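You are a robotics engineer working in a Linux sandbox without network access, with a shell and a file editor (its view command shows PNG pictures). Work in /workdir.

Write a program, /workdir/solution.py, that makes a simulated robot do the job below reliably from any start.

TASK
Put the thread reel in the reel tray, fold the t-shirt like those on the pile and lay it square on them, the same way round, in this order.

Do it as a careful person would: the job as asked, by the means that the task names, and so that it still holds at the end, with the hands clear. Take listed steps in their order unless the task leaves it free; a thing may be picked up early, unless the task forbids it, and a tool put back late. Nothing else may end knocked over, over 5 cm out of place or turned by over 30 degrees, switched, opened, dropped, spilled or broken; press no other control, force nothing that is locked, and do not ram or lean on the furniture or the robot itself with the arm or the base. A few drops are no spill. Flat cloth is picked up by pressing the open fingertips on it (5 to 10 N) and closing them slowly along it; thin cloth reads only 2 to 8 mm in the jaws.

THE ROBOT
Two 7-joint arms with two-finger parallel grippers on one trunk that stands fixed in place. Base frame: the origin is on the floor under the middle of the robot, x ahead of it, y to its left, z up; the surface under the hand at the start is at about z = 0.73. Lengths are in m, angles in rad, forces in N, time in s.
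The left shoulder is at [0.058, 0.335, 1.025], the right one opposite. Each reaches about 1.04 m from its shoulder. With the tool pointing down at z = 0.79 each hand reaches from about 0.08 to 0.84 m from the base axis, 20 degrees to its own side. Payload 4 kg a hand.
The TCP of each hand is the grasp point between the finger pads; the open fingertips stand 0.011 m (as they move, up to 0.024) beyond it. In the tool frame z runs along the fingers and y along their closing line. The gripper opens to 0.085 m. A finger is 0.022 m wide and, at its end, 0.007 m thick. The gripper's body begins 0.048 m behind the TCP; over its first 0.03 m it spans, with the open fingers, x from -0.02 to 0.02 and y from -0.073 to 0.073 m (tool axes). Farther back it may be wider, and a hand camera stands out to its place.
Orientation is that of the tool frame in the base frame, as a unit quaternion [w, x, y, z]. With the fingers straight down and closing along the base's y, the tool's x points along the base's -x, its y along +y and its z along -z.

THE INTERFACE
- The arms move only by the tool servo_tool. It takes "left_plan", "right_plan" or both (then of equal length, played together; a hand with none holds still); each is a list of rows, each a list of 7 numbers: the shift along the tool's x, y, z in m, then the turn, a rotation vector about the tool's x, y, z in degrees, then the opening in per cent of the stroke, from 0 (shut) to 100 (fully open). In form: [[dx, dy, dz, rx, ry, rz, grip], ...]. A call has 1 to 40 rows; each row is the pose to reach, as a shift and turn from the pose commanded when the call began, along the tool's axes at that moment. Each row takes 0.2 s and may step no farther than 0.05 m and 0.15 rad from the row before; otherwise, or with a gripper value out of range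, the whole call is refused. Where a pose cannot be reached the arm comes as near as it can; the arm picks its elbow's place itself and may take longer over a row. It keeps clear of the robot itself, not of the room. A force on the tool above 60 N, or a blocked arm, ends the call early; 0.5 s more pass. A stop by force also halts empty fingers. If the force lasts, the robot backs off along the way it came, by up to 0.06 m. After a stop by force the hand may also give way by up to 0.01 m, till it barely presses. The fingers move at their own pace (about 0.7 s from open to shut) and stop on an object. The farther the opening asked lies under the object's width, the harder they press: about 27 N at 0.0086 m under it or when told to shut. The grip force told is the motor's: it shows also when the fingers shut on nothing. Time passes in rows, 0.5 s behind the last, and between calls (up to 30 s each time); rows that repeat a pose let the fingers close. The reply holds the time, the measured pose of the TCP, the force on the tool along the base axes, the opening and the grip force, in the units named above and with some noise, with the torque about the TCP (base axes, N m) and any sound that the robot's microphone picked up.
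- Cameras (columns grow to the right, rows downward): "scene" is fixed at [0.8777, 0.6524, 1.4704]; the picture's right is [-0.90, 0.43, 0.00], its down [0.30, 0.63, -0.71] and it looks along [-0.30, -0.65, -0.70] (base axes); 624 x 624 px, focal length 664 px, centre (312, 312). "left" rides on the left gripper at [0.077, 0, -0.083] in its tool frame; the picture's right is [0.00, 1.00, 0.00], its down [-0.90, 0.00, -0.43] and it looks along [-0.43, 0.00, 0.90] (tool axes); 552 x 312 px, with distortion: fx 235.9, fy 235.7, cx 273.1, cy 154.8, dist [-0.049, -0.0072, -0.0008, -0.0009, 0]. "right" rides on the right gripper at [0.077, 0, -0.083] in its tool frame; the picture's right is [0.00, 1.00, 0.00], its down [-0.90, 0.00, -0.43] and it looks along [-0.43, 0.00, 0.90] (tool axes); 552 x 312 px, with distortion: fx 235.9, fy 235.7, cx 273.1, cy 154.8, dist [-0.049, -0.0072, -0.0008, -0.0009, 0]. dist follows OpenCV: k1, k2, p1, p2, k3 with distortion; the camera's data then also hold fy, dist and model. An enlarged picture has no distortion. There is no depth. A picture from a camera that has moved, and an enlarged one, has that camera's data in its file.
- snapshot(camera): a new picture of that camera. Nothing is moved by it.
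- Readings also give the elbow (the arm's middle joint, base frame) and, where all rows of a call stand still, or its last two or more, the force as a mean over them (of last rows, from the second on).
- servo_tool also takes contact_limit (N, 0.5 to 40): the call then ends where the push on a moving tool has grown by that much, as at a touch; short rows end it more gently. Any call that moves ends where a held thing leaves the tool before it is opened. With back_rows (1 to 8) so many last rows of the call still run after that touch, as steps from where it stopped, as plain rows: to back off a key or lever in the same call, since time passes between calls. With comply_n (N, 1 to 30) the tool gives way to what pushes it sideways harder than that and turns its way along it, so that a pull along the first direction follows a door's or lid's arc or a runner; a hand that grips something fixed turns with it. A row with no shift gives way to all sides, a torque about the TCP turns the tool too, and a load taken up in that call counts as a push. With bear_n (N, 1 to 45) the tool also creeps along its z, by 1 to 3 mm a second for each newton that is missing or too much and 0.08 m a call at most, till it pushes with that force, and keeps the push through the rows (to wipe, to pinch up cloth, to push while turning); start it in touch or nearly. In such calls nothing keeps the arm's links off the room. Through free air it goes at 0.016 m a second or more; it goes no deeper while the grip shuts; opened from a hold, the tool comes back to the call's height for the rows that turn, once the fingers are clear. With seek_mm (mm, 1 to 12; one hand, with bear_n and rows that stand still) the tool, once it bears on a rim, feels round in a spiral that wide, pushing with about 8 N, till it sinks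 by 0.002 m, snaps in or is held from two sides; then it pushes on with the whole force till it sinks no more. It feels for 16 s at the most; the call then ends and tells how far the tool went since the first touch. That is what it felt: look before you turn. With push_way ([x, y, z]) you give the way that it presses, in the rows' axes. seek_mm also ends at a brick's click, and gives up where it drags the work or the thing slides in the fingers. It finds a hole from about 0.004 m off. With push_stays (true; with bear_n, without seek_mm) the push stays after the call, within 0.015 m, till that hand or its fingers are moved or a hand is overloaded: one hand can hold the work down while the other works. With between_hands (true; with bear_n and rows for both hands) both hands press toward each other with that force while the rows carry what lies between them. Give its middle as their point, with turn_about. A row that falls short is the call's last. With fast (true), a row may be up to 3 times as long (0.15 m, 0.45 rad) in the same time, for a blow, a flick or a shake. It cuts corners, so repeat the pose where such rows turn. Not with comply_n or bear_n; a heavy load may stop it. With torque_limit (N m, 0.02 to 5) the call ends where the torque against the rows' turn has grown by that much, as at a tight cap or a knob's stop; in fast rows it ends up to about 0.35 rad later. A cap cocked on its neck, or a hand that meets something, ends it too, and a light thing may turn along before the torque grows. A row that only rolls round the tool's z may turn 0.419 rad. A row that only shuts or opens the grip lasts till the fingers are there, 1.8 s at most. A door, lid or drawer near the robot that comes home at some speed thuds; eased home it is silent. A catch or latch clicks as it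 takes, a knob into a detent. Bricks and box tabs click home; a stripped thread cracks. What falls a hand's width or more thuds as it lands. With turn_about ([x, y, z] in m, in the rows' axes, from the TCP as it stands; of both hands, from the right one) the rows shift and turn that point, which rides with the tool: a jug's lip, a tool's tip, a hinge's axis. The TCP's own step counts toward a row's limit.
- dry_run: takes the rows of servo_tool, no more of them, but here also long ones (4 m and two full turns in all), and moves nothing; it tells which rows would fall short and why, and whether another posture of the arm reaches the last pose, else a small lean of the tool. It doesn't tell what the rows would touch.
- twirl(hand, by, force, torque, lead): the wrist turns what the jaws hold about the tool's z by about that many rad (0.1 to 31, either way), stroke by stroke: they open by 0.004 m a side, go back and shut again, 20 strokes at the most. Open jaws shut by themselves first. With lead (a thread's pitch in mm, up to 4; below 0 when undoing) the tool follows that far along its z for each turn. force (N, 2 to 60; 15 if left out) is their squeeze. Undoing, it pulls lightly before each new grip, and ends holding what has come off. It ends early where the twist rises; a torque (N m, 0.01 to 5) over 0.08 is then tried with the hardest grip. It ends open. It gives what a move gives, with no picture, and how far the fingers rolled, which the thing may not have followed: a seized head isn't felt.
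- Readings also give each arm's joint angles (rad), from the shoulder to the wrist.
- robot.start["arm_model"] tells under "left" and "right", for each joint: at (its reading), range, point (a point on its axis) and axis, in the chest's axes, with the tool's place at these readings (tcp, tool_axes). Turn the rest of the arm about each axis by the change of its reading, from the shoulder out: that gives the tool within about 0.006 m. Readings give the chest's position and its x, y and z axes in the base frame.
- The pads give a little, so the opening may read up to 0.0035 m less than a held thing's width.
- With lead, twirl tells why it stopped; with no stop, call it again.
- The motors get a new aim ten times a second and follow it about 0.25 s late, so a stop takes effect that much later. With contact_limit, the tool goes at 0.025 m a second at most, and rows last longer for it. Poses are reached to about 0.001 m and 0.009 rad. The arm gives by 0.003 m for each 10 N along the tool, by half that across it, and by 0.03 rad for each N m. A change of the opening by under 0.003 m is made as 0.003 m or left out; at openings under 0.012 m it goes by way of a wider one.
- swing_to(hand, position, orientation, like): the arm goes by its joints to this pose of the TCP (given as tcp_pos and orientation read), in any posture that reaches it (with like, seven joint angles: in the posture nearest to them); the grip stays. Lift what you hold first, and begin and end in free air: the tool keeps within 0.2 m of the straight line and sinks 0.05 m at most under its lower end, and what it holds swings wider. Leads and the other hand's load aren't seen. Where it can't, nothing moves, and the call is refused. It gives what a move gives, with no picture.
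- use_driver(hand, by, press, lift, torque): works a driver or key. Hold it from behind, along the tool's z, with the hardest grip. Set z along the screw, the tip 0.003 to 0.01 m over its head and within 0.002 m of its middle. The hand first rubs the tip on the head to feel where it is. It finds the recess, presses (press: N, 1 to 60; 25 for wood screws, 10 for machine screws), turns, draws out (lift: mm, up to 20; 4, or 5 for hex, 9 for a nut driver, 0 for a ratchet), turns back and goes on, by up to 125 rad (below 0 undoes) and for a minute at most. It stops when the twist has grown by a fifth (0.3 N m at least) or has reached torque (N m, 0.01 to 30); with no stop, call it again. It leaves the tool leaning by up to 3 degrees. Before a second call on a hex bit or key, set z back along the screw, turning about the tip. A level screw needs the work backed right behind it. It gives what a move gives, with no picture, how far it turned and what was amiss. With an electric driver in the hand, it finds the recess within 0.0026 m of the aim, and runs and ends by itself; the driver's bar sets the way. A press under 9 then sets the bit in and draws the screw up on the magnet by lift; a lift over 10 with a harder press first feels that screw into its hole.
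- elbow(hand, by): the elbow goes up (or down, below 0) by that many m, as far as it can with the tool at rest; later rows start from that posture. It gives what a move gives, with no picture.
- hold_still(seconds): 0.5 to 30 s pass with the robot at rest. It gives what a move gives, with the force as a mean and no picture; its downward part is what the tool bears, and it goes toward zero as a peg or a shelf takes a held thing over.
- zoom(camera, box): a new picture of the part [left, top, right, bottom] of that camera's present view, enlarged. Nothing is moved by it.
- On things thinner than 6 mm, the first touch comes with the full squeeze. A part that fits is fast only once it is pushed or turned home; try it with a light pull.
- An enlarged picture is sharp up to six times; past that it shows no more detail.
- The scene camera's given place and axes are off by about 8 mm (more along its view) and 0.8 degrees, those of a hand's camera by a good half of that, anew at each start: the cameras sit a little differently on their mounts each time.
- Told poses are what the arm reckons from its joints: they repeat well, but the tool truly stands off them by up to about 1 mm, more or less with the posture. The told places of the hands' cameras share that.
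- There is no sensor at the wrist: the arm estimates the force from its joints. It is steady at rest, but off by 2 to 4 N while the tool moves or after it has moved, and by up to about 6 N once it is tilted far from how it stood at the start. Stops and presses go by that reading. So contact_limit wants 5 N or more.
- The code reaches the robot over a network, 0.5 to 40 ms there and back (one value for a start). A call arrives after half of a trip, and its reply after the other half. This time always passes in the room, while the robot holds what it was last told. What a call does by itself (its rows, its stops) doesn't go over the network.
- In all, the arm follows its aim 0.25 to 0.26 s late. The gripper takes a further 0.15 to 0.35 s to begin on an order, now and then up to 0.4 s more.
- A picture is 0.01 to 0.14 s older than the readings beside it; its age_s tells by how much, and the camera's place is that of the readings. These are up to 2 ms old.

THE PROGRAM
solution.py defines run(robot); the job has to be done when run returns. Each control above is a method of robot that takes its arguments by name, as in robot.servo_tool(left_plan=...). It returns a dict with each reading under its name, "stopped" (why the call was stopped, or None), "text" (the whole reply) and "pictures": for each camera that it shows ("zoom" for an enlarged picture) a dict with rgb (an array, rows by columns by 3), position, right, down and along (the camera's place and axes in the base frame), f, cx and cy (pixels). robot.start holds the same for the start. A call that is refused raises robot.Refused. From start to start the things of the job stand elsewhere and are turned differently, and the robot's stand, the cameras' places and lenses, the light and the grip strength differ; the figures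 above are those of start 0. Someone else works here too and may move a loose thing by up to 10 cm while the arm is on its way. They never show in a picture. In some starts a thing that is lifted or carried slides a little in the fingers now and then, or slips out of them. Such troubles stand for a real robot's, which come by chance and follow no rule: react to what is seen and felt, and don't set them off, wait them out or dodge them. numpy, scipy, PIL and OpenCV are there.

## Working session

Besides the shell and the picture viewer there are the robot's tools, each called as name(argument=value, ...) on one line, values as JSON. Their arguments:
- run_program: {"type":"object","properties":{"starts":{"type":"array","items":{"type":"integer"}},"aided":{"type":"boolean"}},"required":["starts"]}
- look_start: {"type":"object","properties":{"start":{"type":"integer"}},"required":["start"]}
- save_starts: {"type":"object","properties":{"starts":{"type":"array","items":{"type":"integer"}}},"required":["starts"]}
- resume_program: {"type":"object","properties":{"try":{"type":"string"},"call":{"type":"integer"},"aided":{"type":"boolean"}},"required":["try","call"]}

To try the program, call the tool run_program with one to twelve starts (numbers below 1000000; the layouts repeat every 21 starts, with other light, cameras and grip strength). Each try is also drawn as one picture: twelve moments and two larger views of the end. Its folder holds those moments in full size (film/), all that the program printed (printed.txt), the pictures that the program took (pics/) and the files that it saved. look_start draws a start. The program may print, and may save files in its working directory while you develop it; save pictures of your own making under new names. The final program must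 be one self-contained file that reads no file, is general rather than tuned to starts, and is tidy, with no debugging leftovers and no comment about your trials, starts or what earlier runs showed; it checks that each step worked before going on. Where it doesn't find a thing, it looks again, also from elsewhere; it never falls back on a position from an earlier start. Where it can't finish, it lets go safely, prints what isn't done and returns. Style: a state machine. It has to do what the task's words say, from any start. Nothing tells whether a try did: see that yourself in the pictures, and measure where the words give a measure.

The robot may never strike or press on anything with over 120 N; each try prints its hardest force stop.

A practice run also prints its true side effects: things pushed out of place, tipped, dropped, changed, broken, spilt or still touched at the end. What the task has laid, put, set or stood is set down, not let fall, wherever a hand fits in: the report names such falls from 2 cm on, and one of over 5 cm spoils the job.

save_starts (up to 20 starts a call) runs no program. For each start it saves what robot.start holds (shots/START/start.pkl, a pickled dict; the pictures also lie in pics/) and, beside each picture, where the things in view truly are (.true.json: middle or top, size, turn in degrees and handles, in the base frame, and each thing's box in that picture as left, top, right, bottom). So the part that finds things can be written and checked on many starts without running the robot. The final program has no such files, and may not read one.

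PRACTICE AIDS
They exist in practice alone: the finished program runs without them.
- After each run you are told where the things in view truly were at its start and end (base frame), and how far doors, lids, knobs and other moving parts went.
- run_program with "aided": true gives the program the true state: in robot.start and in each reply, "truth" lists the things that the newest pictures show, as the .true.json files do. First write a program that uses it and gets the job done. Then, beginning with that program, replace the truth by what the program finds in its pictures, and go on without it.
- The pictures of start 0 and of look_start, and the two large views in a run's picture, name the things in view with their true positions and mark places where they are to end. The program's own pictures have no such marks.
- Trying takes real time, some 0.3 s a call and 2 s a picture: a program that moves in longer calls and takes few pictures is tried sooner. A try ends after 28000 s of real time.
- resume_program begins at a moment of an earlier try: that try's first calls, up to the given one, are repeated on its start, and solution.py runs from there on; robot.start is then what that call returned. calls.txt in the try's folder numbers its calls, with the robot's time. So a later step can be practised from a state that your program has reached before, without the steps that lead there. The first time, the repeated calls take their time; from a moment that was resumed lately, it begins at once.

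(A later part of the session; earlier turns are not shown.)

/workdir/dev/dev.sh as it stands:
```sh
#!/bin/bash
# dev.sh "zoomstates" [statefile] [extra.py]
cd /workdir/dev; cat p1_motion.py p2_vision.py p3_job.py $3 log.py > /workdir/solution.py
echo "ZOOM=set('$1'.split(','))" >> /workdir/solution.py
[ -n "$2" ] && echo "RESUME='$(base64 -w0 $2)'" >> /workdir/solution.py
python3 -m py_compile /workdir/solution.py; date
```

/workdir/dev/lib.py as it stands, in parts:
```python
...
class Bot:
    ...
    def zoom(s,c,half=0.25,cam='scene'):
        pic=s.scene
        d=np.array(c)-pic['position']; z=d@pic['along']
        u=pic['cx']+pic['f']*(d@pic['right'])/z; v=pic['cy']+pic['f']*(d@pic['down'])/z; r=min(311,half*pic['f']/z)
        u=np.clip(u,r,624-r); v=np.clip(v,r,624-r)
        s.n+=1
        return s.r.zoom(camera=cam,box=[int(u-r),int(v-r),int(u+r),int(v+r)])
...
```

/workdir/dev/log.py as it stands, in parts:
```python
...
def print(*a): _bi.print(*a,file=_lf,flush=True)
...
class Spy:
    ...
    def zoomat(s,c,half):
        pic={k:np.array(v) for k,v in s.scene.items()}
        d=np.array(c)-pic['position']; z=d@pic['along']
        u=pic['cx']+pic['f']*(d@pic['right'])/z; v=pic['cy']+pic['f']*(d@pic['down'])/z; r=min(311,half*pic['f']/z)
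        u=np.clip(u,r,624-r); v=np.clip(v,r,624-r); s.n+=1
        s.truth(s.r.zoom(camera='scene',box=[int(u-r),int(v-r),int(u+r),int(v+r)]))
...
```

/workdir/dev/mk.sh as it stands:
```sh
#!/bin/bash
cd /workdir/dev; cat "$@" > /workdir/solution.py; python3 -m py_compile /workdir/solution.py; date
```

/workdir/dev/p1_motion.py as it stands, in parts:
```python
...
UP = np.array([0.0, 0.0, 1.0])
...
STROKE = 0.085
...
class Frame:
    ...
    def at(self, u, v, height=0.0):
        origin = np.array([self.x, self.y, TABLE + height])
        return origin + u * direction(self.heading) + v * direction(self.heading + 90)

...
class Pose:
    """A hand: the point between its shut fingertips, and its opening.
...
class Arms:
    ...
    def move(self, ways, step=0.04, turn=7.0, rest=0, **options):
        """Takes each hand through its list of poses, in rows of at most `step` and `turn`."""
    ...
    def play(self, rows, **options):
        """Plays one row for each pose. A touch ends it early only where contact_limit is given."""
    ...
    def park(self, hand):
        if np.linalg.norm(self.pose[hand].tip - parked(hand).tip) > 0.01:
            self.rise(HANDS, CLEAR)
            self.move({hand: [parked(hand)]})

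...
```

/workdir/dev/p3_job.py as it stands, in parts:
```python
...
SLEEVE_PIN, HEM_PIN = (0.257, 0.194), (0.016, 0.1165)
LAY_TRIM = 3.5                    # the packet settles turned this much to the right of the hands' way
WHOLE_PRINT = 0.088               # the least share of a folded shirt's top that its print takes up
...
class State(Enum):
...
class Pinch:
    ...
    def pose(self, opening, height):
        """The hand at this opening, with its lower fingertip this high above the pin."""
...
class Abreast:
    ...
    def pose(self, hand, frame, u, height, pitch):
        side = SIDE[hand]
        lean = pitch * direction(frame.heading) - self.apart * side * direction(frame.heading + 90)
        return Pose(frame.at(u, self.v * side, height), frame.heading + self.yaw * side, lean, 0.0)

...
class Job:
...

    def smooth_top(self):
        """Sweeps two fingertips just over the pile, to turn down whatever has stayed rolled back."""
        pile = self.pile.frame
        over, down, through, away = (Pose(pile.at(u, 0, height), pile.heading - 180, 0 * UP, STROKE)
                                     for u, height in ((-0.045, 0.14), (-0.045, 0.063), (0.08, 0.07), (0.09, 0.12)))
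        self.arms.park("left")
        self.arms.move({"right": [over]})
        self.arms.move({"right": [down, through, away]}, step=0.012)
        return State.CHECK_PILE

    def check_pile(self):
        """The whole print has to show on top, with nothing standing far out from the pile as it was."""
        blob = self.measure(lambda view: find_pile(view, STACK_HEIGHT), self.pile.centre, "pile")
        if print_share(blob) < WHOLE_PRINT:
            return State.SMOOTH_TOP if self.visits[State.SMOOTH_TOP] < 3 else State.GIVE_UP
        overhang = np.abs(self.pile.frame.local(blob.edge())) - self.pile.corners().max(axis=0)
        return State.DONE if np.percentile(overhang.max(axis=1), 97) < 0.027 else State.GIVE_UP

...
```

View /workdir/pics/s.jpg

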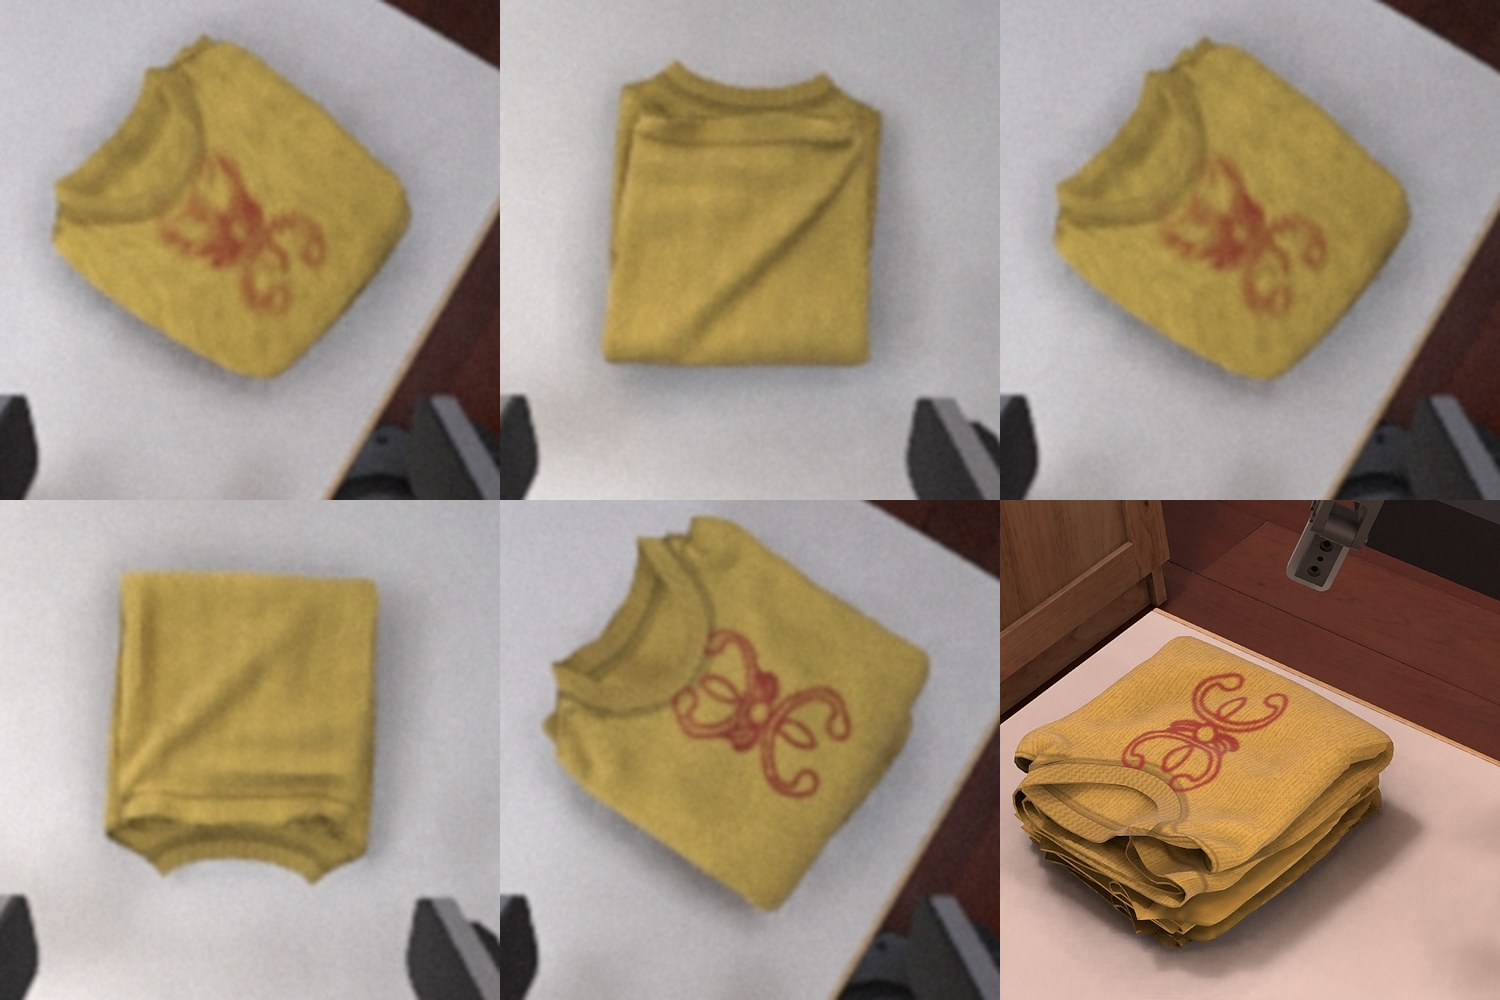

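```bash
cd /workdir/dev && cat hem.py; python3 - <<'E'
import glob,re,ast,numpy as np
for d in sorted(glob.glob('/workdir/runs/02[18]*')+glob.glob('/workdir/runs/030*')+glob.glob('/workdir/runs/029*')):
    try: L=open(d+'/log.txt').read().split('\n')
    except: 
        L=open(d+'/printed.txt').read().split('\n')
    J=[i for i,l in enumerate(L) if 'JUDGE' in l]
    if not J: continue
    l=L[J[-1]]; c=np.array(ast.literal_eval(re.search(r'\) (\[\[.*?\]\])',l).group(1)))
    own=ast.literal_eval(re.search(r'T own (\[\[.*?\]\])',L[J[-1]+1]).group(1))
    tops=[float(re.search(r'top ([\d.]+)',x).group(1)) for x in L if 'T own' in x]
    near=c[[0,3]]; sk=np.degrees(np.arctan2(near[0,0]-near[1,0],near[1,1]-near[0,1]))
    print(d.split('/')[-1].ljust(18),'skew %5.1f'%sk,'near %4.0f'%near[:,0].mean(),'top',tops[-1],'packet top',tops[-3] if len(tops)>2 else '', 'hem z',own[0][2],own[1][2],re.search(r'neck \[.*?\]',l).group(0))
E
```

```text
import re,glob,sys,ast,numpy as np
for f in sorted(glob.glob(f'/workdir/runs/{sys.argv[1]}*/log.txt')):
    st='';out=[];T=None;hd=0
    for l in open(f):
        if l.startswith('      T own'):
            m=re.match(r'\s+T own (\[.*?\]\]) neck (\[.*?\]) top ([\d.]+) corners (\[.*?\]\])',l); T=[np.array(ast.literal_eval(x)) for x in m.groups()]
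        if l.startswith('   packet'):
            x,y,h,L,W,px,py,ph=map(float,re.match(r'\s+packet \(([-\d.]+),([-\d.]+),([-\d.]+)\) ([\d.]+)x([\d.]+) pile \(([-\d.]+),([-\d.]+),([-\d.]+)',l).groups())
            d=np.array([np.cos(np.radians(h)),np.sin(np.radians(h))]); n=T[1][:2]@d
            out.append(f"hem-neck {((T[0][:2,:2]@d-n)*1000).round()} end-neck {(np.array([x,y])@d+L/2-n)*1000:.0f}")
    d=np.array([np.cos(np.radians(ph)),np.sin(np.radians(ph))]); n=T[1][:2]@d
    print(f.split('/')[3][4:],' | '.join(out),'| final',((T[0][:2,:2]@d-n)*1000).round(),np.sort((T[3][:,:2]@d-n)*1000).round())
021_start22        skew  -1.5 near  -78 top 0.803 packet top 0.761 hem z 0.784 0.781 neck [73. -8.]
021_start26        skew  -3.1 near  -74 top 0.801 packet top 0.761 hem z 0.783 0.785 neck [71. -3.]
021_start27        skew  -1.9 near  -86 top 0.801 packet top 0.761 hem z 0.781 0.781 neck [63. -2.]
021_start30        skew  -1.5 near  -76 top 0.8 packet top 0.759 hem z 0.782 0.779 neck [69. -1.]
021_start32        skew   0.4 near  -78 top 0.801 packet top 0.762 hem z 0.788 0.782 neck [64.  0.]
021_start36        skew  -3.4 near  -72 top 0.8 packet top 0.76 hem z 0.786 0.783 neck [72. -3.]
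021_start37        skew  -5.0 near  -58 top 0.832 packet top 0.758 hem z 0.799 0.814 neck [ -5. -11.]
021_start38        skew  -1.9 near  -90 top 0.808 packet top 0.764 hem z 0.781 0.779 neck [59. -3.]
021_start42        skew  -0.4 near  -74 top 0.803 packet top 0.76 hem z 0.794 0.781 neck [69.  3.]
021_start45        skew  -2.1 near  -77 top 0.804 packet top 0.765 hem z 0.782 0.779 neck [ 62. -10.]
021_start52        skew   3.4 near  -74 top 0.804 packet top 0.764 hem z 0.782 0.779 neck [68. -5.]
021_start54        skew  -6.7 near  -66 top 0.803 packet top 0.762 hem z 0.781 0.789 neck [69. -8.]
028_start100003    skew  -1.9 near  -90 top 0.801 packet top 0.759 hem z 0.782 0.779 neck [65. -8.]
028_start205009    skew  -4.7 near  -72 top 0.8 packet top 0.832 hem z 0.782 0.779 neck [73. -7.]
028_start310012    skew  -6.8 near  -82 top 0.803 packet top 0.764 hem z 0.781 0.779 neck [72. -6.]
028_start415018    skew  -7.1 near  -84 top 0.801 packet top 0.762 hem z 0.78 0.779 neck [73. -8.]
028_start520019    skew  -6.3 near  -85 top 0.801 packet top 0.759 hem z 0.781 0.78 neck [72. -2.]
028_start625025    skew  -7.5 near  -77 top 0.8 packet top 0.759 hem z 0.782 0.781 neck [76. -7.]
028_start730031    skew  -4.3 near  -90 top 0.805 packet top 0.761 hem z 0.781 0.78 neck [ 63. -11.]
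028_start835008    skew  -3.5 near  -94 top 0.802 packet top 0.764 hem z 0.781 0.779 neck [63. -5.]
030_start1         skew   6.0 near  -76 top 0.814 packet top 0.76 hem z 0.795 0.779 neck [76.  3.]
030_start12        skew   1.1 near  -80 top 0.802 packet top 0.76 hem z 0.786 0.779 neck [77. -2.]
030_start15        skew   2.2 near  -82 top 0.801 packet top 0.761 hem z 0.781 0.779 neck [76. -1.]
030_start17        skew   3.2 near  -84 top 0.802 packet top 0.758 hem z 0.783 0.78 neck [68. -0.]
030_start4         skew  -1.5 near  -94 top 0.8 packet top 0.762 hem z 0.783 0.779 neck [66. -3.]
030_start44        skew   0.7 near  -88 top 0.801 packet top 0.763 hem z 0.787 0.78 neck [67. -3.]
030_start5         skew  -2.9 near  -79 top 0.801 packet top 0.762 hem z 0.78 0.78 neck [75. -6.]
030_start9         skew   2.1 near  -75 top 0.806 packet top 0.762 hem z 0.782 0.779 neck [75.  6.]
```

```bash
cd /workdir/dev && ls /workdir/runs/030_start1/*.pkl | tail -3; tail -8 /workdir/runs/030_start1/calls.txt | cut -c1-150; cat > x5.py <<'E'


def _pat(self):
    arms=self.arms; pile=self.pile.frame
    for u in (0.055,0.03):
        P=lambda h: Pose(pile.at(u,0,h),pile.heading-180,0*UP,STROKE)
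        arms.move({"right":[P(0.12),P(0.05)]},step=0.02)
        arms.play({"right":[arms.pose["right"]]*6},bear_n=4)
        arms.move({"right":[P(0.12)]},step=0.012)
        self.robot.state='check_pile'; self.robot.zoomat([*self.pile.centre,0.77],0.14); self.robot.state='smooth_top'
    return State.CHECK_PILE
Job.smooth_top=_pat
E
./dev.sh "" /workdir/runs/030_start1/state_071_smooth_top.pkl x5.py
```

```text
/workdir/runs/030_start1/state_067_lay_packet.pkl
/workdir/runs/030_start1/state_071_smooth_top.pkl
/workdir/runs/030_start1/state_074_check_pile.pkl
70 160.0 s servo_tool
71 162.3 s servo_tool
72 166.4 s servo_tool
73 168.3 s servo_tool
74 173.4 s servo_tool
75 176.0 s servo_tool
76 176.0 s snapshot
77 176.1 s zoom
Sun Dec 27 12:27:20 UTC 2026
```

resume_program(try="030_start1", call=74, aided=true)

```text
start 1: the program ran to its end; ended at 187 s after 11 calls; force stops 0; side effects: none; picture: runs/031_start1/film.png
truly, at the start (base frame, m): thread reel middle [0.593, 0.219, 0.751], turned -170.0 degrees; reel tray top [0.762, -0.257, 0.734], turned -81.0 degrees; yellow t-shirt middle [0.56, 0.018, 0.732], its own corners (two of the hem, then the upper outer ends) [[0.372, -0.11, 0.732], [0.383, 0.159, 0.735], [0.655, 0.223, 0.733], [0.639, -0.195, 0.733]], the middle of its top edge [0.72, 0.011, 0.732], 100% lying open; folded yellow t-shirt middle [0.491, -0.313, 0.76], turned -98.0 degrees; folded yellow t-shirt middle [0.486, -0.327, 0.74], turned -100.0 degrees; reel tray middle [0.762, -0.257, 0.741], turned -81.0 degrees
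truly, at the end (base frame, m): thread reel middle [0.761, -0.257, 0.755], turned 151.0 degrees; reel tray top [0.762, -0.257, 0.734], turned -81.0 degrees; yellow t-shirt middle [0.484, -0.314, 0.782], its own corners (two of the hem, then the upper outer ends) [[0.562, -0.298, 0.791], [0.561, -0.332, 0.779], [0.508, -0.276, 0.78], [0.495, -0.343, 0.782]], the middle of its top edge [0.566, -0.32, 0.781], 26% lying open; folded yellow t-shirt middle [0.491, -0.313, 0.76], turned -98.0 degrees; folded yellow t-shirt middle [0.486, -0.327, 0.74], turned -100.0 degrees; reel tray middle [0.762, -0.257, 0.741], turned -81.0 degrees
```

```bash
cd /workdir/runs/031_start1 && cut -c1-170 log.txt && python3 -c "
from PIL import Image
import glob
fs=sorted(glob.glob('../030_start1/pics/*zoom.png'))[-1:]+sorted(glob.glob('pics/*zoom.png'))[-3:-1]
W=Image.new('RGB',(1500,500))
for i,f in enumerate(fs):
    im=Image.open(f).convert('RGB')
    W.paste(im.resize((500,500),Image.LANCZOS),(i%3*500,i//3*500))
W.save('/workdir/pics/s.jpg',quality=88)"
```

```text
== smooth_top after call 0
[1] t=175 n6  | r [ 0.54  -0.321  0.779] e1/0 F1 o85.1 q-0.1,0.7,-0.2,1.7,0.2,0.7,-0.3 E1.34
[2] t=177 n6 bear_n  | r [ 0.54  -0.321  0.774] e6/0 F0 o85.1 q-0.1,0.7,-0.2,1.7,0.2,0.7,-0.3 E1.34
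[3] t=179 n7  | r [ 0.54  -0.321  0.85 ] e0/0 F-2 o85.1 q-0.1,0.6,-0.2,1.6,0.1,0.9,-0.3 E1.37
   JUDGE corners(89,81) [[-68, -83], [83, -54], [71, 68], [-84, 68]] mid [ 1. -0.] neck [75.  4.] top 0.802 pile est [-5. -0.] -0.6
      T own [[0.562, -0.298, 0.791], [0.561, -0.332, 0.779], [0.508, -0.276, 0.78], [0.495, -0.343, 0.782]] neck [0.566, -0.32, 0.781] top 0.802 corners [[0.571, -0.256, 
[5] t=181 n6  | r [ 0.516 -0.317  0.781] e1/0 F0 o85.1 q-0.1,0.7,-0.2,1.8,0.2,0.7,-0.3 E1.36
[6] t=182 n6 bear_n  | r [ 0.515 -0.317  0.774] e6/0 F2 o85.1 q-0.1,0.7,-0.2,1.8,0.2,0.7,-0.3 E1.35
[7] t=184 n7  | r [ 0.515 -0.316  0.851] e1/0 F-2 o85.1 q-0.1,0.5,-0.2,1.7,0.1,0.9,-0.3 E1.38
   JUDGE corners(89,81) [[-68, -82], [83, -54], [71, 68], [-84, 68]] mid [ 1. -0.] neck [75.  4.] top 0.802 pile est [-5. -0.] -0.6
      T own [[0.562, -0.298, 0.791], [0.561, -0.332, 0.779], [0.508, -0.276, 0.78], [0.495, -0.343, 0.782]] neck [0.566, -0.32, 0.781] top 0.802 corners [[0.571, -0.256, 
== check_pile after call 8
[9] t=187 n10  | r [ 0.449 -0.25   0.93 ] e1/0 F-2 o85.1 q0.7,0.3,0.2,1.9,0.5,1.0,-1.9 E1.43
[10] snap right
   JUDGE corners(89,81) [[-68, -82], [83, -54], [71, 68], [-84, 68]] mid [ 1. -0.] neck [75.  4.] top 0.802 pile est [-5. -0.] -0.6
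      T own [[0.562, -0.298, 0.791], [0.561, -0.332, 0.779], [0.508, -0.276, 0.78], [0.495, -0.343, 0.782]] neck [0.566, -0.32, 0.781] top 0.802 corners [[0.571, -0.256, 
   JUDGE corners(89,81) [[-68, -82], [83, -54], [71, 68], [-84, 68]] mid [ 1. -0.] neck [75.  4.] top 0.802 pile est [-5. -0.] -0.6
      T own [[0.562, -0.298, 0.791], [0.561, -0.332, 0.779], [0.508, -0.276, 0.78], [0.495, -0.343, 0.782]] neck [0.566, -0.32, 0.781] top 0.802 corners [[0.571, -0.256, 
   print 0.104 [-0.053  0.028 -0.036  0.021]
   top [ 0.003 -0.003] 4.2 0.161x0.159 extent [-0.081 -0.089] [0.096 0.08 ] over 0.013
```

View /workdir/pics/s.jpg

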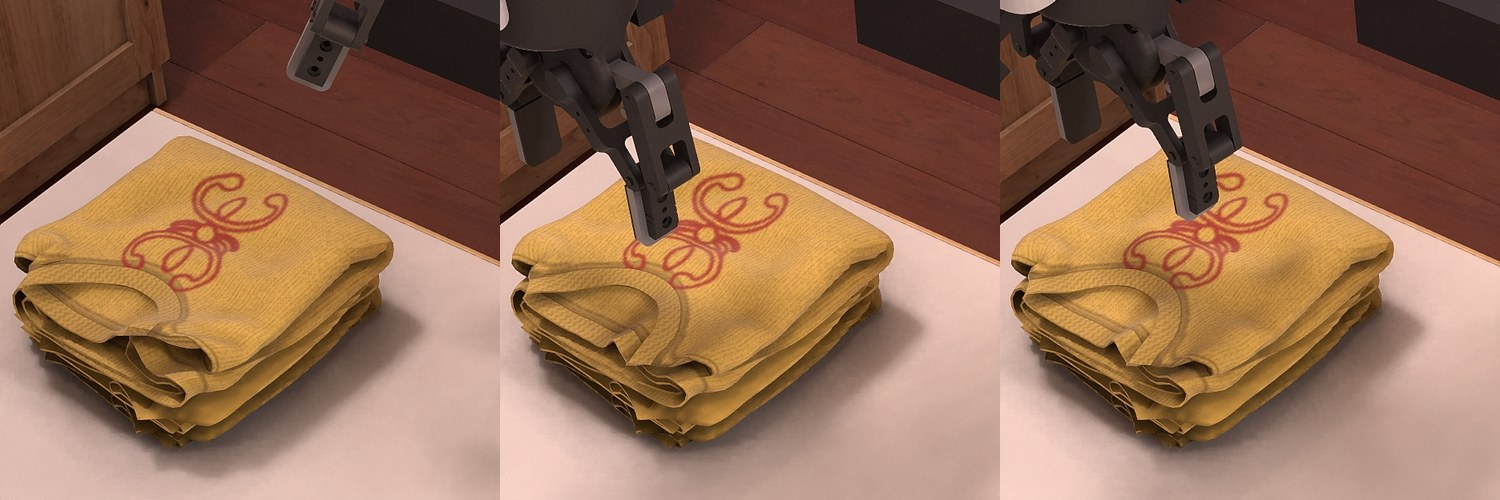

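```bash
cd /workdir/dev && python3 - <<'E'
s=open('p3_job.py').read()
old=s[s.index('    def smooth_top(self):'):s.index('    def check_pile(self):')]
new='''    def smooth_top(self):
        """Sweeps two fingertips just over the pile, to turn down what is rolled back, and pats the shoulders."""
        pile = self.pile.frame
        sweep = [(-0.045, 0.14), (-0.045, 0.063), (0.08, 0.07), (0.09, 0.12)]
        pat = [(0.055, 0.11), (0.055, 0.044), (0.055, 0.043), (0.055, 0.11)]
        over, *way = (Pose(pile.at(u, 0, height), pile.heading - 180, 0 * UP, STROKE) for u, height in sweep + pat)
        self.arms.park("left")
        self.arms.move({"right": [over]})
        self.arms.move({"right": way}, step=0.012)
        return State.CHECK_PILE

'''
s=s.replace(old,new).replace('LAY_TRIM = 3.5 ','LAY_TRIM = 2.5 ')
open('p3_job.py','w').write(s)
E
./mk.sh p1_motion.py p2_vision.py p3_job.py; cd /workdir; python3 -m pyflakes solution.py 2>&1 | head; awk 'length>118' solution.py; grep -n -i "truth\|open(\|debug\|trial\|start [0-9]" solution.py; ls runs/030_start1 | grep -v pkl; python3 - <<'E'
import ast,re
s=open('/workdir/solution.py').read(); t=ast.parse(s)
names=set()
for n in ast.walk(t):
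    if isinstance(n,(ast.FunctionDef,ast.ClassDef)): names.add(n.name)
    if isinstance(n,ast.Name) and isinstance(n.ctx,ast.Store): names.add(n.id)
    if isinstance(n,ast.Attribute) and isinstance(n.ctx,ast.Store): names.add(n.attr)
print([n for n in names if len(re.findall(r'\b'+n+r'\b',s))<2 and n.upper() not in s])
E
```

```text
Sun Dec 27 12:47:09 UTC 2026
python3.13: No module named pyflakes
calls.txt
film
film.png
log.txt
pics
printed.txt
solution.py
[]
```

run_program(starts=[20,47,48,50,53,56,58,60,61,63,66,70], aided=false)

```text
start 20: the program ran to its end; ended at 192 s after 77 calls; force stops 0; side effects: none; picture: runs/032_start20/film.png
truly, at the start (base frame, m): thread reel middle [0.534, 0.456, 0.751], turned 99.0 degrees; reel tray top [0.695, -0.164, 0.734], turned -78.0 degrees; yellow t-shirt middle [0.521, 0.137, 0.732], its own corners (two of the hem, then the upper outer ends) [[0.328, 0.018, 0.732], [0.351, 0.286, 0.735], [0.626, 0.337, 0.733], [0.59, -0.079, 0.733]], the middle of its top edge [0.681, 0.123, 0.732], 100% lying open; folded yellow t-shirt middle [0.444, -0.233, 0.76], turned -80.0 degrees; folded yellow t-shirt middle [0.444, -0.236, 0.74], turned -83.0 degrees; reel tray middle [0.695, -0.164, 0.741], turned -78.0 degrees
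truly, at the end (base frame, m): thread reel middle [0.695, -0.164, 0.755], turned 47.0 degrees; reel tray top [0.695, -0.164, 0.734], turned -78.0 degrees; yellow t-shirt middle [0.437, -0.234, 0.781], its own corners (two of the hem, then the upper outer ends) [[0.518, -0.197, 0.781], [0.509, -0.236, 0.779], [0.455, -0.195, 0.78], [0.458, -0.263, 0.784]], the middle of its top edge [0.519, -0.219, 0.777], 28% lying open; folded yellow t-shirt middle [0.444, -0.233, 0.76], turned -80.0 degrees; folded yellow t-shirt middle [0.444, -0.236, 0.74], turned -83.0 degrees; reel tray middle [0.695, -0.164, 0.741], turned -78.0 degrees

start 47: the program ran to its end; ended at 215 s after 91 calls; force stops 1, the hardest at 60 N; side effects: none; picture: runs/032_start47/film.png
truly, at the start (base frame, m): thread reel middle [0.508, 0.352, 0.751], turned -139.0 degrees; reel tray top [0.701, -0.302, 0.734], turned -115.0 degrees; yellow t-shirt middle [0.531, 0.071, 0.732], its own corners (two of the hem, then the upper outer ends) [[0.34, -0.052, 0.732], [0.358, 0.217, 0.735], [0.632, 0.274, 0.733], [0.604, -0.144, 0.733]], the middle of its top edge [0.691, 0.06, 0.732], 100% lying open; folded yellow t-shirt middle [0.492, -0.277, 0.76], turned -85.0 degrees; folded yellow t-shirt middle [0.492, -0.284, 0.74], turned -88.0 degrees
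truly, at the end (base frame, m): thread reel middle [0.7, -0.301, 0.755], turned 167.0 degrees; reel tray top [0.701, -0.302, 0.734], turned -115.0 degrees; yellow t-shirt middle [0.474, -0.271, 0.781], its own corners (two of the hem, then the upper outer ends) [[0.557, -0.249, 0.78], [0.558, -0.294, 0.78], [0.49, -0.236, 0.779], [0.483, -0.3, 0.783]], the middle of its top edge [0.553, -0.271, 0.776], 27% lying open; folded yellow t-shirt middle [0.493, -0.277, 0.76], turned -85.0 degrees; folded yellow t-shirt middle [0.492, -0.284, 0.74], turned -88.0 degrees; reel tray middle [0.701, -0.302, 0.741], turned -115.0 degrees
FOLD_SIDE: a move was stopped: stopped in row 8 (left hand): the force on the tool passed its limit at 60 N (the readings are from after the stop); the commanded pose is now the measured one

start 48: the program ran to its end; ended at 187 s after 77 calls; force stops 0; side effects: none; picture: runs/032_start48/film.png
truly, at the start (base frame, m): thread reel middle [0.659, 0.362, 0.751], turned 4.0 degrees; reel tray top [0.745, -0.174, 0.734], turned -66.0 degrees; yellow t-shirt middle [0.513, 0.117, 0.732], its own corners (two of the hem, then the upper outer ends) [[0.331, -0.019, 0.732], [0.33, 0.25, 0.735], [0.599, 0.326, 0.733], [0.601, -0.092, 0.733]], the middle of its top edge [0.673, 0.118, 0.732], 100% lying open; folded yellow t-shirt middle [0.489, -0.228, 0.76], turned -77.0 degrees; folded yellow t-shirt middle [0.489, -0.231, 0.74], turned -80.0 degrees; reel tray middle [0.745, -0.174, 0.741], turned -66.0 degrees
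truly, at the end (base frame, m): thread reel middle [0.746, -0.174, 0.755], turned -35.0 degrees; reel tray top [0.745, -0.174, 0.734], turned -66.0 degrees; yellow t-shirt middle [0.476, -0.228, 0.781], its own corners (two of the hem, then the upper outer ends) [[0.547, -0.187, 0.78], [0.564, -0.233, 0.781], [0.487, -0.191, 0.78], [0.493, -0.258, 0.783]], the middle of its top edge [0.556, -0.217, 0.782], 28% lying open; folded yellow t-shirt middle [0.489, -0.228, 0.76], turned -77.0 degrees; folded yellow t-shirt middle [0.489, -0.231, 0.74], turned -80.0 degrees; reel tray middle [0.745, -0.174, 0.741], turned -66.0 degrees

start 50: the program ran to its end; ended at 158 s after 88 calls; force stops 0; side effects: none; picture: runs/032_start50/film.png
truly, at the start (base frame, m): thread reel middle [0.497, 0.278, 0.751], turned -117.0 degrees; reel tray top [0.768, -0.257, 0.734], turned -114.0 degrees; yellow t-shirt middle [0.5, 0.008, 0.732], its own corners (two of the hem, then the upper outer ends) [[0.318, -0.128, 0.732], [0.317, 0.141, 0.735], [0.586, 0.218, 0.733], [0.589, -0.201, 0.733]], the middle of its top edge [0.66, 0.009, 0.732], 100% lying open; folded yellow t-shirt middle [0.51, -0.329, 0.76], turned -94.0 degrees; folded yellow t-shirt middle [0.506, -0.341, 0.74], turned -97.0 degrees; reel tray middle [0.768, -0.257, 0.741], turned -114.0 degrees
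truly, at the end (base frame, m): thread reel middle [0.493, 0.385, 0.746], turned -29.0 degrees; reel tray top [0.768, -0.257, 0.734], turned -114.0 degrees; yellow t-shirt middle [0.5, 0.008, 0.732], its own corners (two of the hem, then the upper outer ends) [[0.318, -0.128, 0.732], [0.317, 0.141, 0.735], [0.586, 0.218, 0.733], [0.589, -0.201, 0.733]], the middle of its top edge [0.66, 0.009, 0.732], 100% lying open; folded yellow t-shirt middle [0.51, -0.329, 0.76], turned -94.0 degrees; folded yellow t-shirt middle [0.506, -0.341, 0.74], turned -97.0 degrees; reel tray middle [0.768, -0.257, 0.741], turned -114.0 degrees
GRASP_REEL: a hand did not get to its place
FIND_REEL: a move was stopped: stopped in row 2 (right hand): the arm was blocked (hand on the other arm); the commanded pose is now the measured one
FIND_REEL: a move was stopped: stopped in row 2 (right hand): the arm was blocked (hand on the other arm); the commanded pose is now the measured one
GRASP_REEL: a hand did not get to its place
GRASP_REEL: a hand did not get to its place
GRASP_REEL: a hand did not get to its place
GRASP_REEL: a hand did not get to its place
GRASP_REEL: a hand did not get to its place
Not done: put the reel in its tray; fold the shirt; lay the shirt square on the pile

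start 53: the program ran to its end; ended at 188 s after 76 calls; force stops 0; side effects: none; picture: runs/032_start53/film.png
truly, at the start (base frame, m): thread reel middle [0.414, 0.301, 0.751], turned 176.0 degrees; reel tray top [0.698, -0.237, 0.734], turned -126.0 degrees; yellow t-shirt middle [0.521, 0.054, 0.732], its own corners (two of the hem, then the upper outer ends) [[0.339, -0.082, 0.732], [0.338, 0.187, 0.735], [0.607, 0.263, 0.733], [0.609, -0.155, 0.733]], the middle of its top edge [0.681, 0.055, 0.732], 100% lying open; folded yellow t-shirt middle [0.486, -0.294, 0.76], turned -92.0 degrees; folded yellow t-shirt middle [0.482, -0.305, 0.74], turned -95.0 degrees; reel tray middle [0.698, -0.237, 0.741], turned -126.0 degrees
truly, at the end (base frame, m): thread reel middle [0.697, -0.235, 0.755], turned 124.0 degrees; reel tray top [0.698, -0.237, 0.734], turned -126.0 degrees; yellow t-shirt middle [0.469, -0.295, 0.782], its own corners (two of the hem, then the upper outer ends) [[0.549, -0.268, 0.781], [0.537, -0.308, 0.779], [0.49, -0.256, 0.78], [0.479, -0.321, 0.782]], the middle of its top edge [0.554, -0.294, 0.776], 28% lying open; folded yellow t-shirt middle [0.486, -0.294, 0.76], turned -92.0 degrees; folded yellow t-shirt middle [0.482, -0.305, 0.74], turned -95.0 degrees; reel tray middle [0.698, -0.237, 0.741], turned -126.0 degrees

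start 56: the program ran to its end; ended at 187 s after 76 calls; force stops 0; side effects: none; picture: runs/032_start56/film.png
truly, at the start (base frame, m): thread reel middle [0.576, 0.181, 0.751], turned -9.0 degrees; reel tray top [0.758, -0.311, 0.734], turned -85.0 degrees; yellow t-shirt middle [0.616, -0.01, 0.732], its own corners (two of the hem, then the upper outer ends) [[0.433, -0.145, 0.732], [0.434, 0.124, 0.735], [0.703, 0.199, 0.733], [0.703, -0.219, 0.733]], the middle of its top edge [0.776, -0.01, 0.732], 100% lying open; folded yellow t-shirt middle [0.558, -0.322, 0.76], turned -79.0 degrees; folded yellow t-shirt middle [0.558, -0.325, 0.74], turned -82.0 degrees; reel tray middle [0.758, -0.311, 0.741], turned -85.0 degrees
truly, at the end (base frame, m): thread reel middle [0.757, -0.311, 0.755], turned -54.0 degrees; reel tray top [0.758, -0.311, 0.734], turned -85.0 degrees; yellow t-shirt middle [0.552, -0.322, 0.782], its own corners (two of the hem, then the upper outer ends) [[0.631, -0.29, 0.78], [0.641, -0.326, 0.782], [0.556, -0.278, 0.78], [0.561, -0.349, 0.782]], the middle of its top edge [0.629, -0.316, 0.777], 27% lying open; folded yellow t-shirt middle [0.558, -0.322, 0.76], turned -79.0 degrees; folded yellow t-shirt middle [0.558, -0.325, 0.74], turned -82.0 degrees; reel tray middle [0.758, -0.311, 0.741], turned -85.0 degrees

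start 58: the program ran to its end; ended at 187 s after 76 calls; force stops 0; side effects: none; picture: runs/032_start58/film.png
truly, at the start (base frame, m): thread reel middle [0.609, 0.32, 0.751], turned 113.0 degrees; reel tray top [0.774, -0.274, 0.734], turned -118.0 degrees; yellow t-shirt middle [0.593, 0.079, 0.732], its own corners (two of the hem, then the upper outer ends) [[0.406, -0.049, 0.732], [0.416, 0.22, 0.735], [0.688, 0.285, 0.733], [0.673, -0.133, 0.733]], the middle of its top edge [0.753, 0.073, 0.732], 100% lying open; folded yellow t-shirt middle [0.535, -0.286, 0.76], turned -91.0 degrees; folded yellow t-shirt middle [0.532, -0.297, 0.74], turned -94.0 degrees; reel tray middle [0.774, -0.274, 0.741], turned -118.0 degrees
truly, at the end (base frame, m): thread reel middle [0.775, -0.276, 0.755], turned 67.0 degrees; reel tray top [0.774, -0.274, 0.734], turned -118.0 degrees; yellow t-shirt middle [0.524, -0.279, 0.781], its own corners (two of the hem, then the upper outer ends) [[0.608, -0.265, 0.78], [0.6, -0.299, 0.779], [0.549, -0.245, 0.78], [0.531, -0.316, 0.784]], the middle of its top edge [0.604, -0.295, 0.782], 28% lying open; folded yellow t-shirt middle [0.535, -0.286, 0.76], turned -91.0 degrees; folded yellow t-shirt middle [0.532, -0.297, 0.74], turned -94.0 degrees; reel tray middle [0.774, -0.274, 0.741], turned -118.0 degrees

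start 60: the program ran to its end; ended at 188 s after 78 calls; force stops 0; side effects: none; picture: runs/032_start60/film.png
truly, at the start (base frame, m): thread reel middle [0.514, 0.198, 0.751], turned -167.0 degrees; reel tray top [0.761, -0.265, 0.734], turned -76.0 degrees; yellow t-shirt middle [0.559, 0.017, 0.732], its own corners (two of the hem, then the upper outer ends) [[0.387, -0.13, 0.732], [0.367, 0.138, 0.735], [0.631, 0.232, 0.733], [0.661, -0.185, 0.733]], the middle of its top edge [0.719, 0.029, 0.732], 100% lying open; folded yellow t-shirt middle [0.544, -0.329, 0.76], turned -105.0 degrees; folded yellow t-shirt middle [0.539, -0.344, 0.74], turned -107.0 degrees; reel tray middle [0.761, -0.265, 0.741], turned -76.0 degrees
truly, at the end (base frame, m): thread reel middle [0.759, -0.267, 0.755], turned 149.0 degrees; reel tray top [0.761, -0.265, 0.734], turned -76.0 degrees; yellow t-shirt middle [0.521, -0.32, 0.78], its own corners (two of the hem, then the upper outer ends) [[0.601, -0.323, 0.78], [0.59, -0.375, 0.78], [0.552, -0.288, 0.78], [0.524, -0.351, 0.782]], the middle of its top edge [0.601, -0.346, 0.778], 29% lying open; folded yellow t-shirt middle [0.544, -0.329, 0.76], turned -105.0 degrees; folded yellow t-shirt middle [0.539, -0.344, 0.74], turned -107.0 degrees; reel tray middle [0.761, -0.265, 0.741], turned -76.0 degrees

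start 61: the program ran to its end; ended at 191 s after 76 calls; force stops 0; side effects: none; picture: runs/032_start61/film.png
truly, at the start (base frame, m): thread reel middle [0.543, 0.332, 0.751], turned 78.0 degrees; reel tray top [0.672, -0.291, 0.734], turned -55.0 degrees; yellow t-shirt middle [0.56, 0.075, 0.732], its own corners (two of the hem, then the upper outer ends) [[0.389, -0.074, 0.732], [0.367, 0.194, 0.735], [0.63, 0.291, 0.733], [0.664, -0.126, 0.733]], the middle of its top edge [0.72, 0.088, 0.732], 100% lying open; folded yellow t-shirt middle [0.439, -0.241, 0.76], turned -85.0 degrees; folded yellow t-shirt middle [0.439, -0.248, 0.74], turned -88.0 degrees; reel tray middle [0.672, -0.291, 0.741], turned -55.0 degrees
truly, at the end (base frame, m): thread reel middle [0.671, -0.291, 0.755], turned 28.0 degrees; reel tray top [0.672, -0.291, 0.734], turned -55.0 degrees; yellow t-shirt middle [0.429, -0.243, 0.782], its own corners (two of the hem, then the upper outer ends) [[0.506, -0.216, 0.784], [0.517, -0.257, 0.781], [0.443, -0.204, 0.78], [0.444, -0.272, 0.783]], the middle of its top edge [0.507, -0.235, 0.776], 28% lying open; folded yellow t-shirt middle [0.439, -0.241, 0.76], turned -85.0 degrees; folded yellow t-shirt middle [0.439, -0.248, 0.74], turned -88.0 degrees; reel tray middle [0.672, -0.291, 0.741], turned -55.0 degrees

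start 63: the program ran to its end; ended at 205 s after 91 calls; force stops 0; side effects: none; picture: runs/032_start63/film.png
truly, at the start (base frame, m): thread reel middle [0.749, 0.349, 0.751], turned -97.0 degrees; reel tray top [0.765, -0.275, 0.734], turned -65.0 degrees; yellow t-shirt middle [0.625, 0.059, 0.732], its own corners (two of the hem, then the upper outer ends) [[0.442, -0.075, 0.732], [0.443, 0.194, 0.735], [0.713, 0.268, 0.733], [0.712, -0.151, 0.733]], the middle of its top edge [0.785, 0.058, 0.732], 100% lying open; folded yellow t-shirt middle [0.525, -0.282, 0.76], turned -86.0 degrees; folded yellow t-shirt middle [0.525, -0.289, 0.74], turned -88.0 degrees; reel tray middle [0.765, -0.275, 0.741], turned -65.0 degrees
truly, at the end (base frame, m): thread reel middle [0.764, -0.275, 0.755], turned -153.0 degrees; reel tray top [0.765, -0.275, 0.734], turned -65.0 degrees; yellow t-shirt middle [0.522, -0.281, 0.781], its own corners (two of the hem, then the upper outer ends) [[0.608, -0.252, 0.781], [0.603, -0.304, 0.782], [0.544, -0.248, 0.78], [0.538, -0.312, 0.783]], the middle of its top edge [0.603, -0.272, 0.777], 28% lying open; folded yellow t-shirt middle [0.525, -0.282, 0.76], turned -86.0 degrees; folded yellow t-shirt middle [0.525, -0.289, 0.74], turned -88.0 degrees; reel tray middle [0.765, -0.275, 0.741], turned -65.0 degrees

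start 66: the program ran to its end; ended at 189 s after 77 calls; force stops 0; side effects: none; picture: runs/032_start66/film.png
truly, at the start (base frame, m): thread reel middle [0.547, 0.367, 0.751], turned -118.0 degrees; reel tray top [0.728, -0.158, 0.734], turned -81.0 degrees; yellow t-shirt middle [0.588, 0.131, 0.732], its own corners (two of the hem, then the upper outer ends) [[0.422, -0.023, 0.732], [0.392, 0.245, 0.735], [0.651, 0.349, 0.733], [0.698, -0.067, 0.733]], the middle of its top edge [0.747, 0.149, 0.732], 100% lying open; folded yellow t-shirt middle [0.5, -0.235, 0.76], turned -101.0 degrees; folded yellow t-shirt middle [0.495, -0.25, 0.74], turned -104.0 degrees; reel tray middle [0.728, -0.158, 0.741], turned -81.0 degrees
truly, at the end (base frame, m): thread reel middle [0.727, -0.159, 0.755], turned -159.0 degrees; reel tray top [0.728, -0.158, 0.734], turned -81.0 degrees; yellow t-shirt middle [0.484, -0.229, 0.781], its own corners (two of the hem, then the upper outer ends) [[0.573, -0.224, 0.781], [0.548, -0.263, 0.779], [0.512, -0.196, 0.779], [0.492, -0.266, 0.784]], the middle of its top edge [0.567, -0.247, 0.778], 28% lying open; folded yellow t-shirt middle [0.5, -0.235, 0.76], turned -101.0 degrees; folded yellow t-shirt middle [0.495, -0.25, 0.74], turned -104.0 degrees; reel tray middle [0.728, -0.158, 0.741], turned -81.0 degrees

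start 70: the program ran to its end; ended at 191 s after 77 calls; force stops 0; side effects: none; picture: runs/032_start70/film.png
truly, at the start (base frame, m): thread reel middle [0.655, 0.389, 0.751], turned 171.0 degrees; reel tray top [0.763, -0.219, 0.734], turned -106.0 degrees; yellow t-shirt middle [0.628, 0.162, 0.732], its own corners (two of the hem, then the upper outer ends) [[0.447, 0.025, 0.732], [0.444, 0.295, 0.735], [0.713, 0.372, 0.733], [0.718, -0.046, 0.733]], the middle of its top edge [0.788, 0.164, 0.732], 100% lying open; folded yellow t-shirt middle [0.568, -0.185, 0.76], turned -78.0 degrees; folded yellow t-shirt middle [0.568, -0.188, 0.74], turned -81.0 degrees; reel tray middle [0.763, -0.219, 0.741], turned -106.0 degrees
truly, at the end (base frame, m): thread reel middle [0.762, -0.22, 0.755], turned 130.0 degrees; reel tray top [0.763, -0.219, 0.734], turned -106.0 degrees; yellow t-shirt middle [0.561, -0.185, 0.781], its own corners (two of the hem, then the upper outer ends) [[0.642, -0.156, 0.78], [0.646, -0.193, 0.779], [0.573, -0.148, 0.78], [0.573, -0.211, 0.782]], the middle of its top edge [0.638, -0.17, 0.776], 29% lying open; folded yellow t-shirt middle [0.568, -0.185, 0.76], turned -78.0 degrees; folded yellow t-shirt middle [0.568, -0.188, 0.74], turned -81.0 degrees; reel tray middle [0.763, -0.219, 0.741], turned -106.0 degrees
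```

```bash
cd /workdir/runs/032_start50 && head -50 calls.txt | tr '\n' ';' && ls pics | grep png | tr '\n' ' '
```

```text
1 6.0 s servo_tool;2 6.0 s snapshot;3 6.0 s snapshot;4 8.7 s servo_tool;5 12.6 s servo_tool;6 12.7 s snapshot;7 14.4 s servo_tool;8 14.5 s snapshot;9 16.1 s servo_tool;10 16.1 s snapshot;11 17.7 s servo_tool;12 19.9 s servo_tool;13 21.2 s servo_tool;14 22.7 s hold_still;15 25.1 s servo_tool;16 26.4 s servo_tool;17 28.0 s servo_tool;18 29.7 s servo_tool;19 31.1 s servo_tool;20 32.7 s hold_still;21 34.2 s servo_tool;22 35.6 s servo_tool;23 36.9 s swing_to;24 38.5 s servo_tool;25 40.0 s servo_tool;26 41.5 s hold_still;27 42.8 s servo_tool;28 44.2 s servo_tool;29 45.2 s swing_to;30 46.6 s servo_tool;31 47.4 s servo_tool;32 51.5 s servo_tool;33 54.2 s servo_tool;34 54.3 s snapshot;35 56.9 s servo_tool;36 61.6 s servo_tool;37 63.1 s hold_still;38 64.1 s servo_tool;39 64.8 s servo_tool;40 65.6 s swing_to;41 66.8 s servo_tool;42 71.4 s servo_tool;43 74.1 s servo_tool;44 74.2 s snapshot;45 76.8 s servo_tool;46 81.7 s servo_tool;47 83.2 s hold_still;48 84.2 s servo_tool;49 84.9 s servo_tool;50 86.2 s swing_to;000_left.png 000_right.png 000_scene.png 003_left.png 004_right.png 008_right.png 010_right.png 012_right.png 043_left.png 056_left.png 069_left.png 082_left.png 094_left.png 
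```

View /workdir/runs/032_start50/film.png

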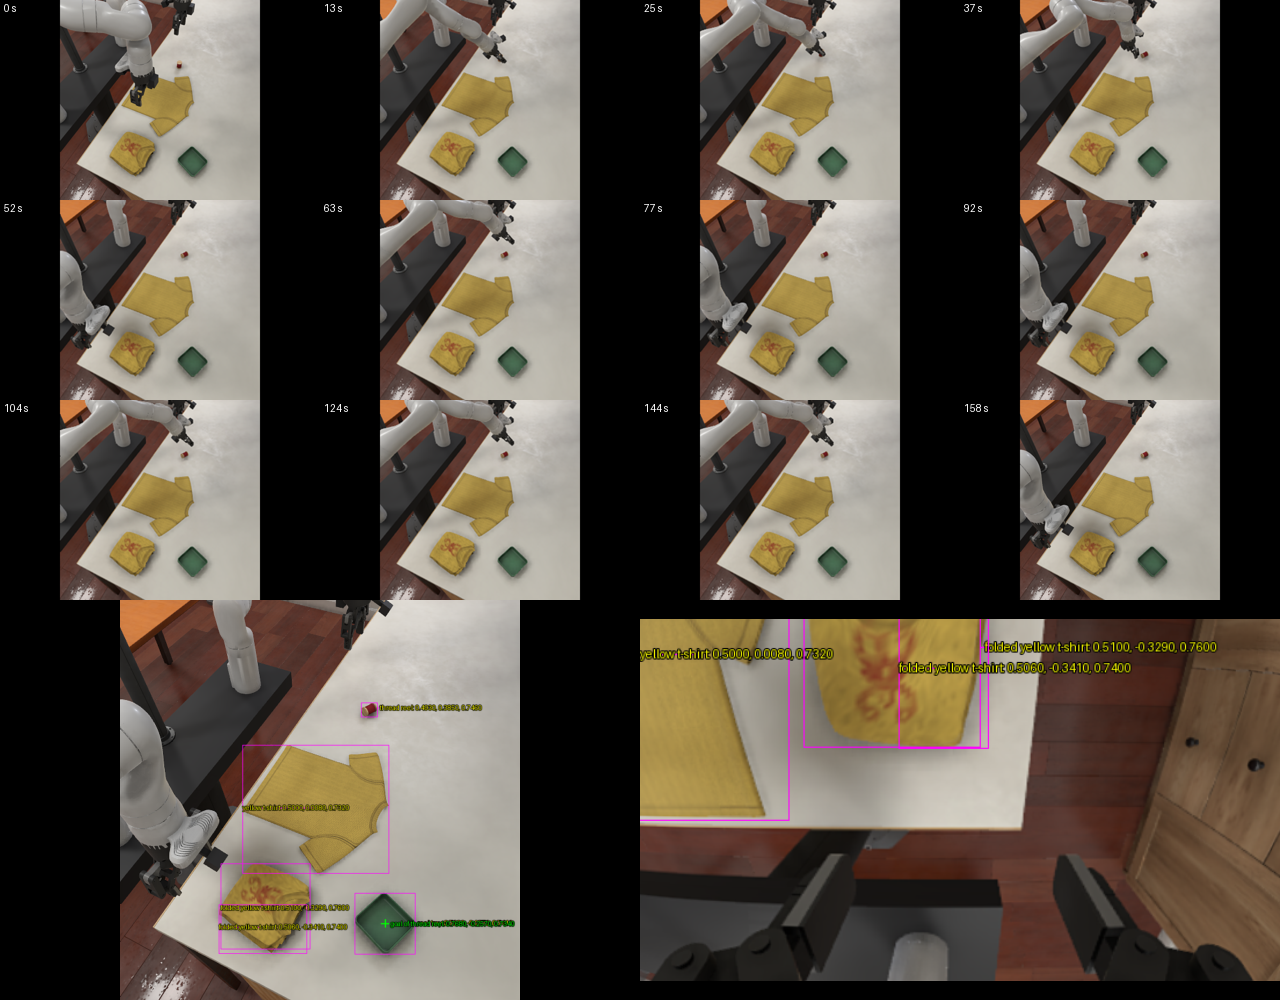

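```bash
cd /workdir/runs/032_start50 && ls film && python3 -c "
from PIL import Image
import glob
fs=sorted(glob.glob('film/*.png'))
W=Image.new('RGB',(1500,900))
for i,f in enumerate([fs[1],fs[2],fs[3]]):
    im=Image.open(f).convert('RGB'); s=im.size[0]/624
    W.paste(im.crop((int(150*s),0,int(500*s),int(350*s))).resize((500,500),Image.LANCZOS),(i*500,0))
for i,f in enumerate(['pics/008_right.png','pics/010_right.png','pics/012_right.png']):
    W.paste(Image.open(f).convert('RGB').resize((500,283)),(i*500,510))
W.crop((0,0,1500,800)).save('/workdir/pics/s.jpg',quality=88)"; cat ../032_start47/calls.txt | sed -n 15,60p | tr '\n' ';'
```

```text
00_0s.png
01_13s.png
02_25s.png
03_37s.png
04_52s.png
05_63s.png
06_77s.png
07_92s.png
08_104s.png
09_124s.png
10_144s.png
11_158s.png
15 30.1 s servo_tool;16 32.4 s servo_tool;17 32.4 s snapshot;18 35.4 s servo_tool;19 35.4 s snapshot;20 39.4 s servo_tool;21 41.3 s servo_tool;22 48.6 s servo_tool;23 53.2 s servo_tool;24 54.5 s servo_tool;25 56.2 s servo_tool;26 57.4 s servo_tool;27 59.9 s servo_tool;28 62.0 s servo_tool;29 62.0 s snapshot;30 64.9 s servo_tool;31 66.8 s servo_tool;32 68.8 s servo_tool;33 70.3 s hold_still;34 71.2 s servo_tool;35 72.1 s servo_tool;36 73.6 s servo_tool;37 75.7 s servo_tool;38 77.0 s servo_tool;39 78.5 s servo_tool;40 81.2 s swing_to;41 81.9 s servo_tool;42 87.0 s swing_to;43 90.1 s servo_tool;44 90.1 s snapshot;45 92.9 s servo_tool;46 94.8 s servo_tool;47 102.1 s servo_tool;48 106.6 s servo_tool;49 107.5 s servo_tool;50 109.2 s servo_tool;51 110.3 s servo_tool;52 113.1 s servo_tool;53 114.8 s servo_tool;54 114.8 s snapshot;55 117.8 s servo_tool;56 119.5 s servo_tool;57 121.4 s servo_tool;58 128.7 s servo_tool;59 130.6 s servo_tool;60 135.8 s servo_tool;
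```

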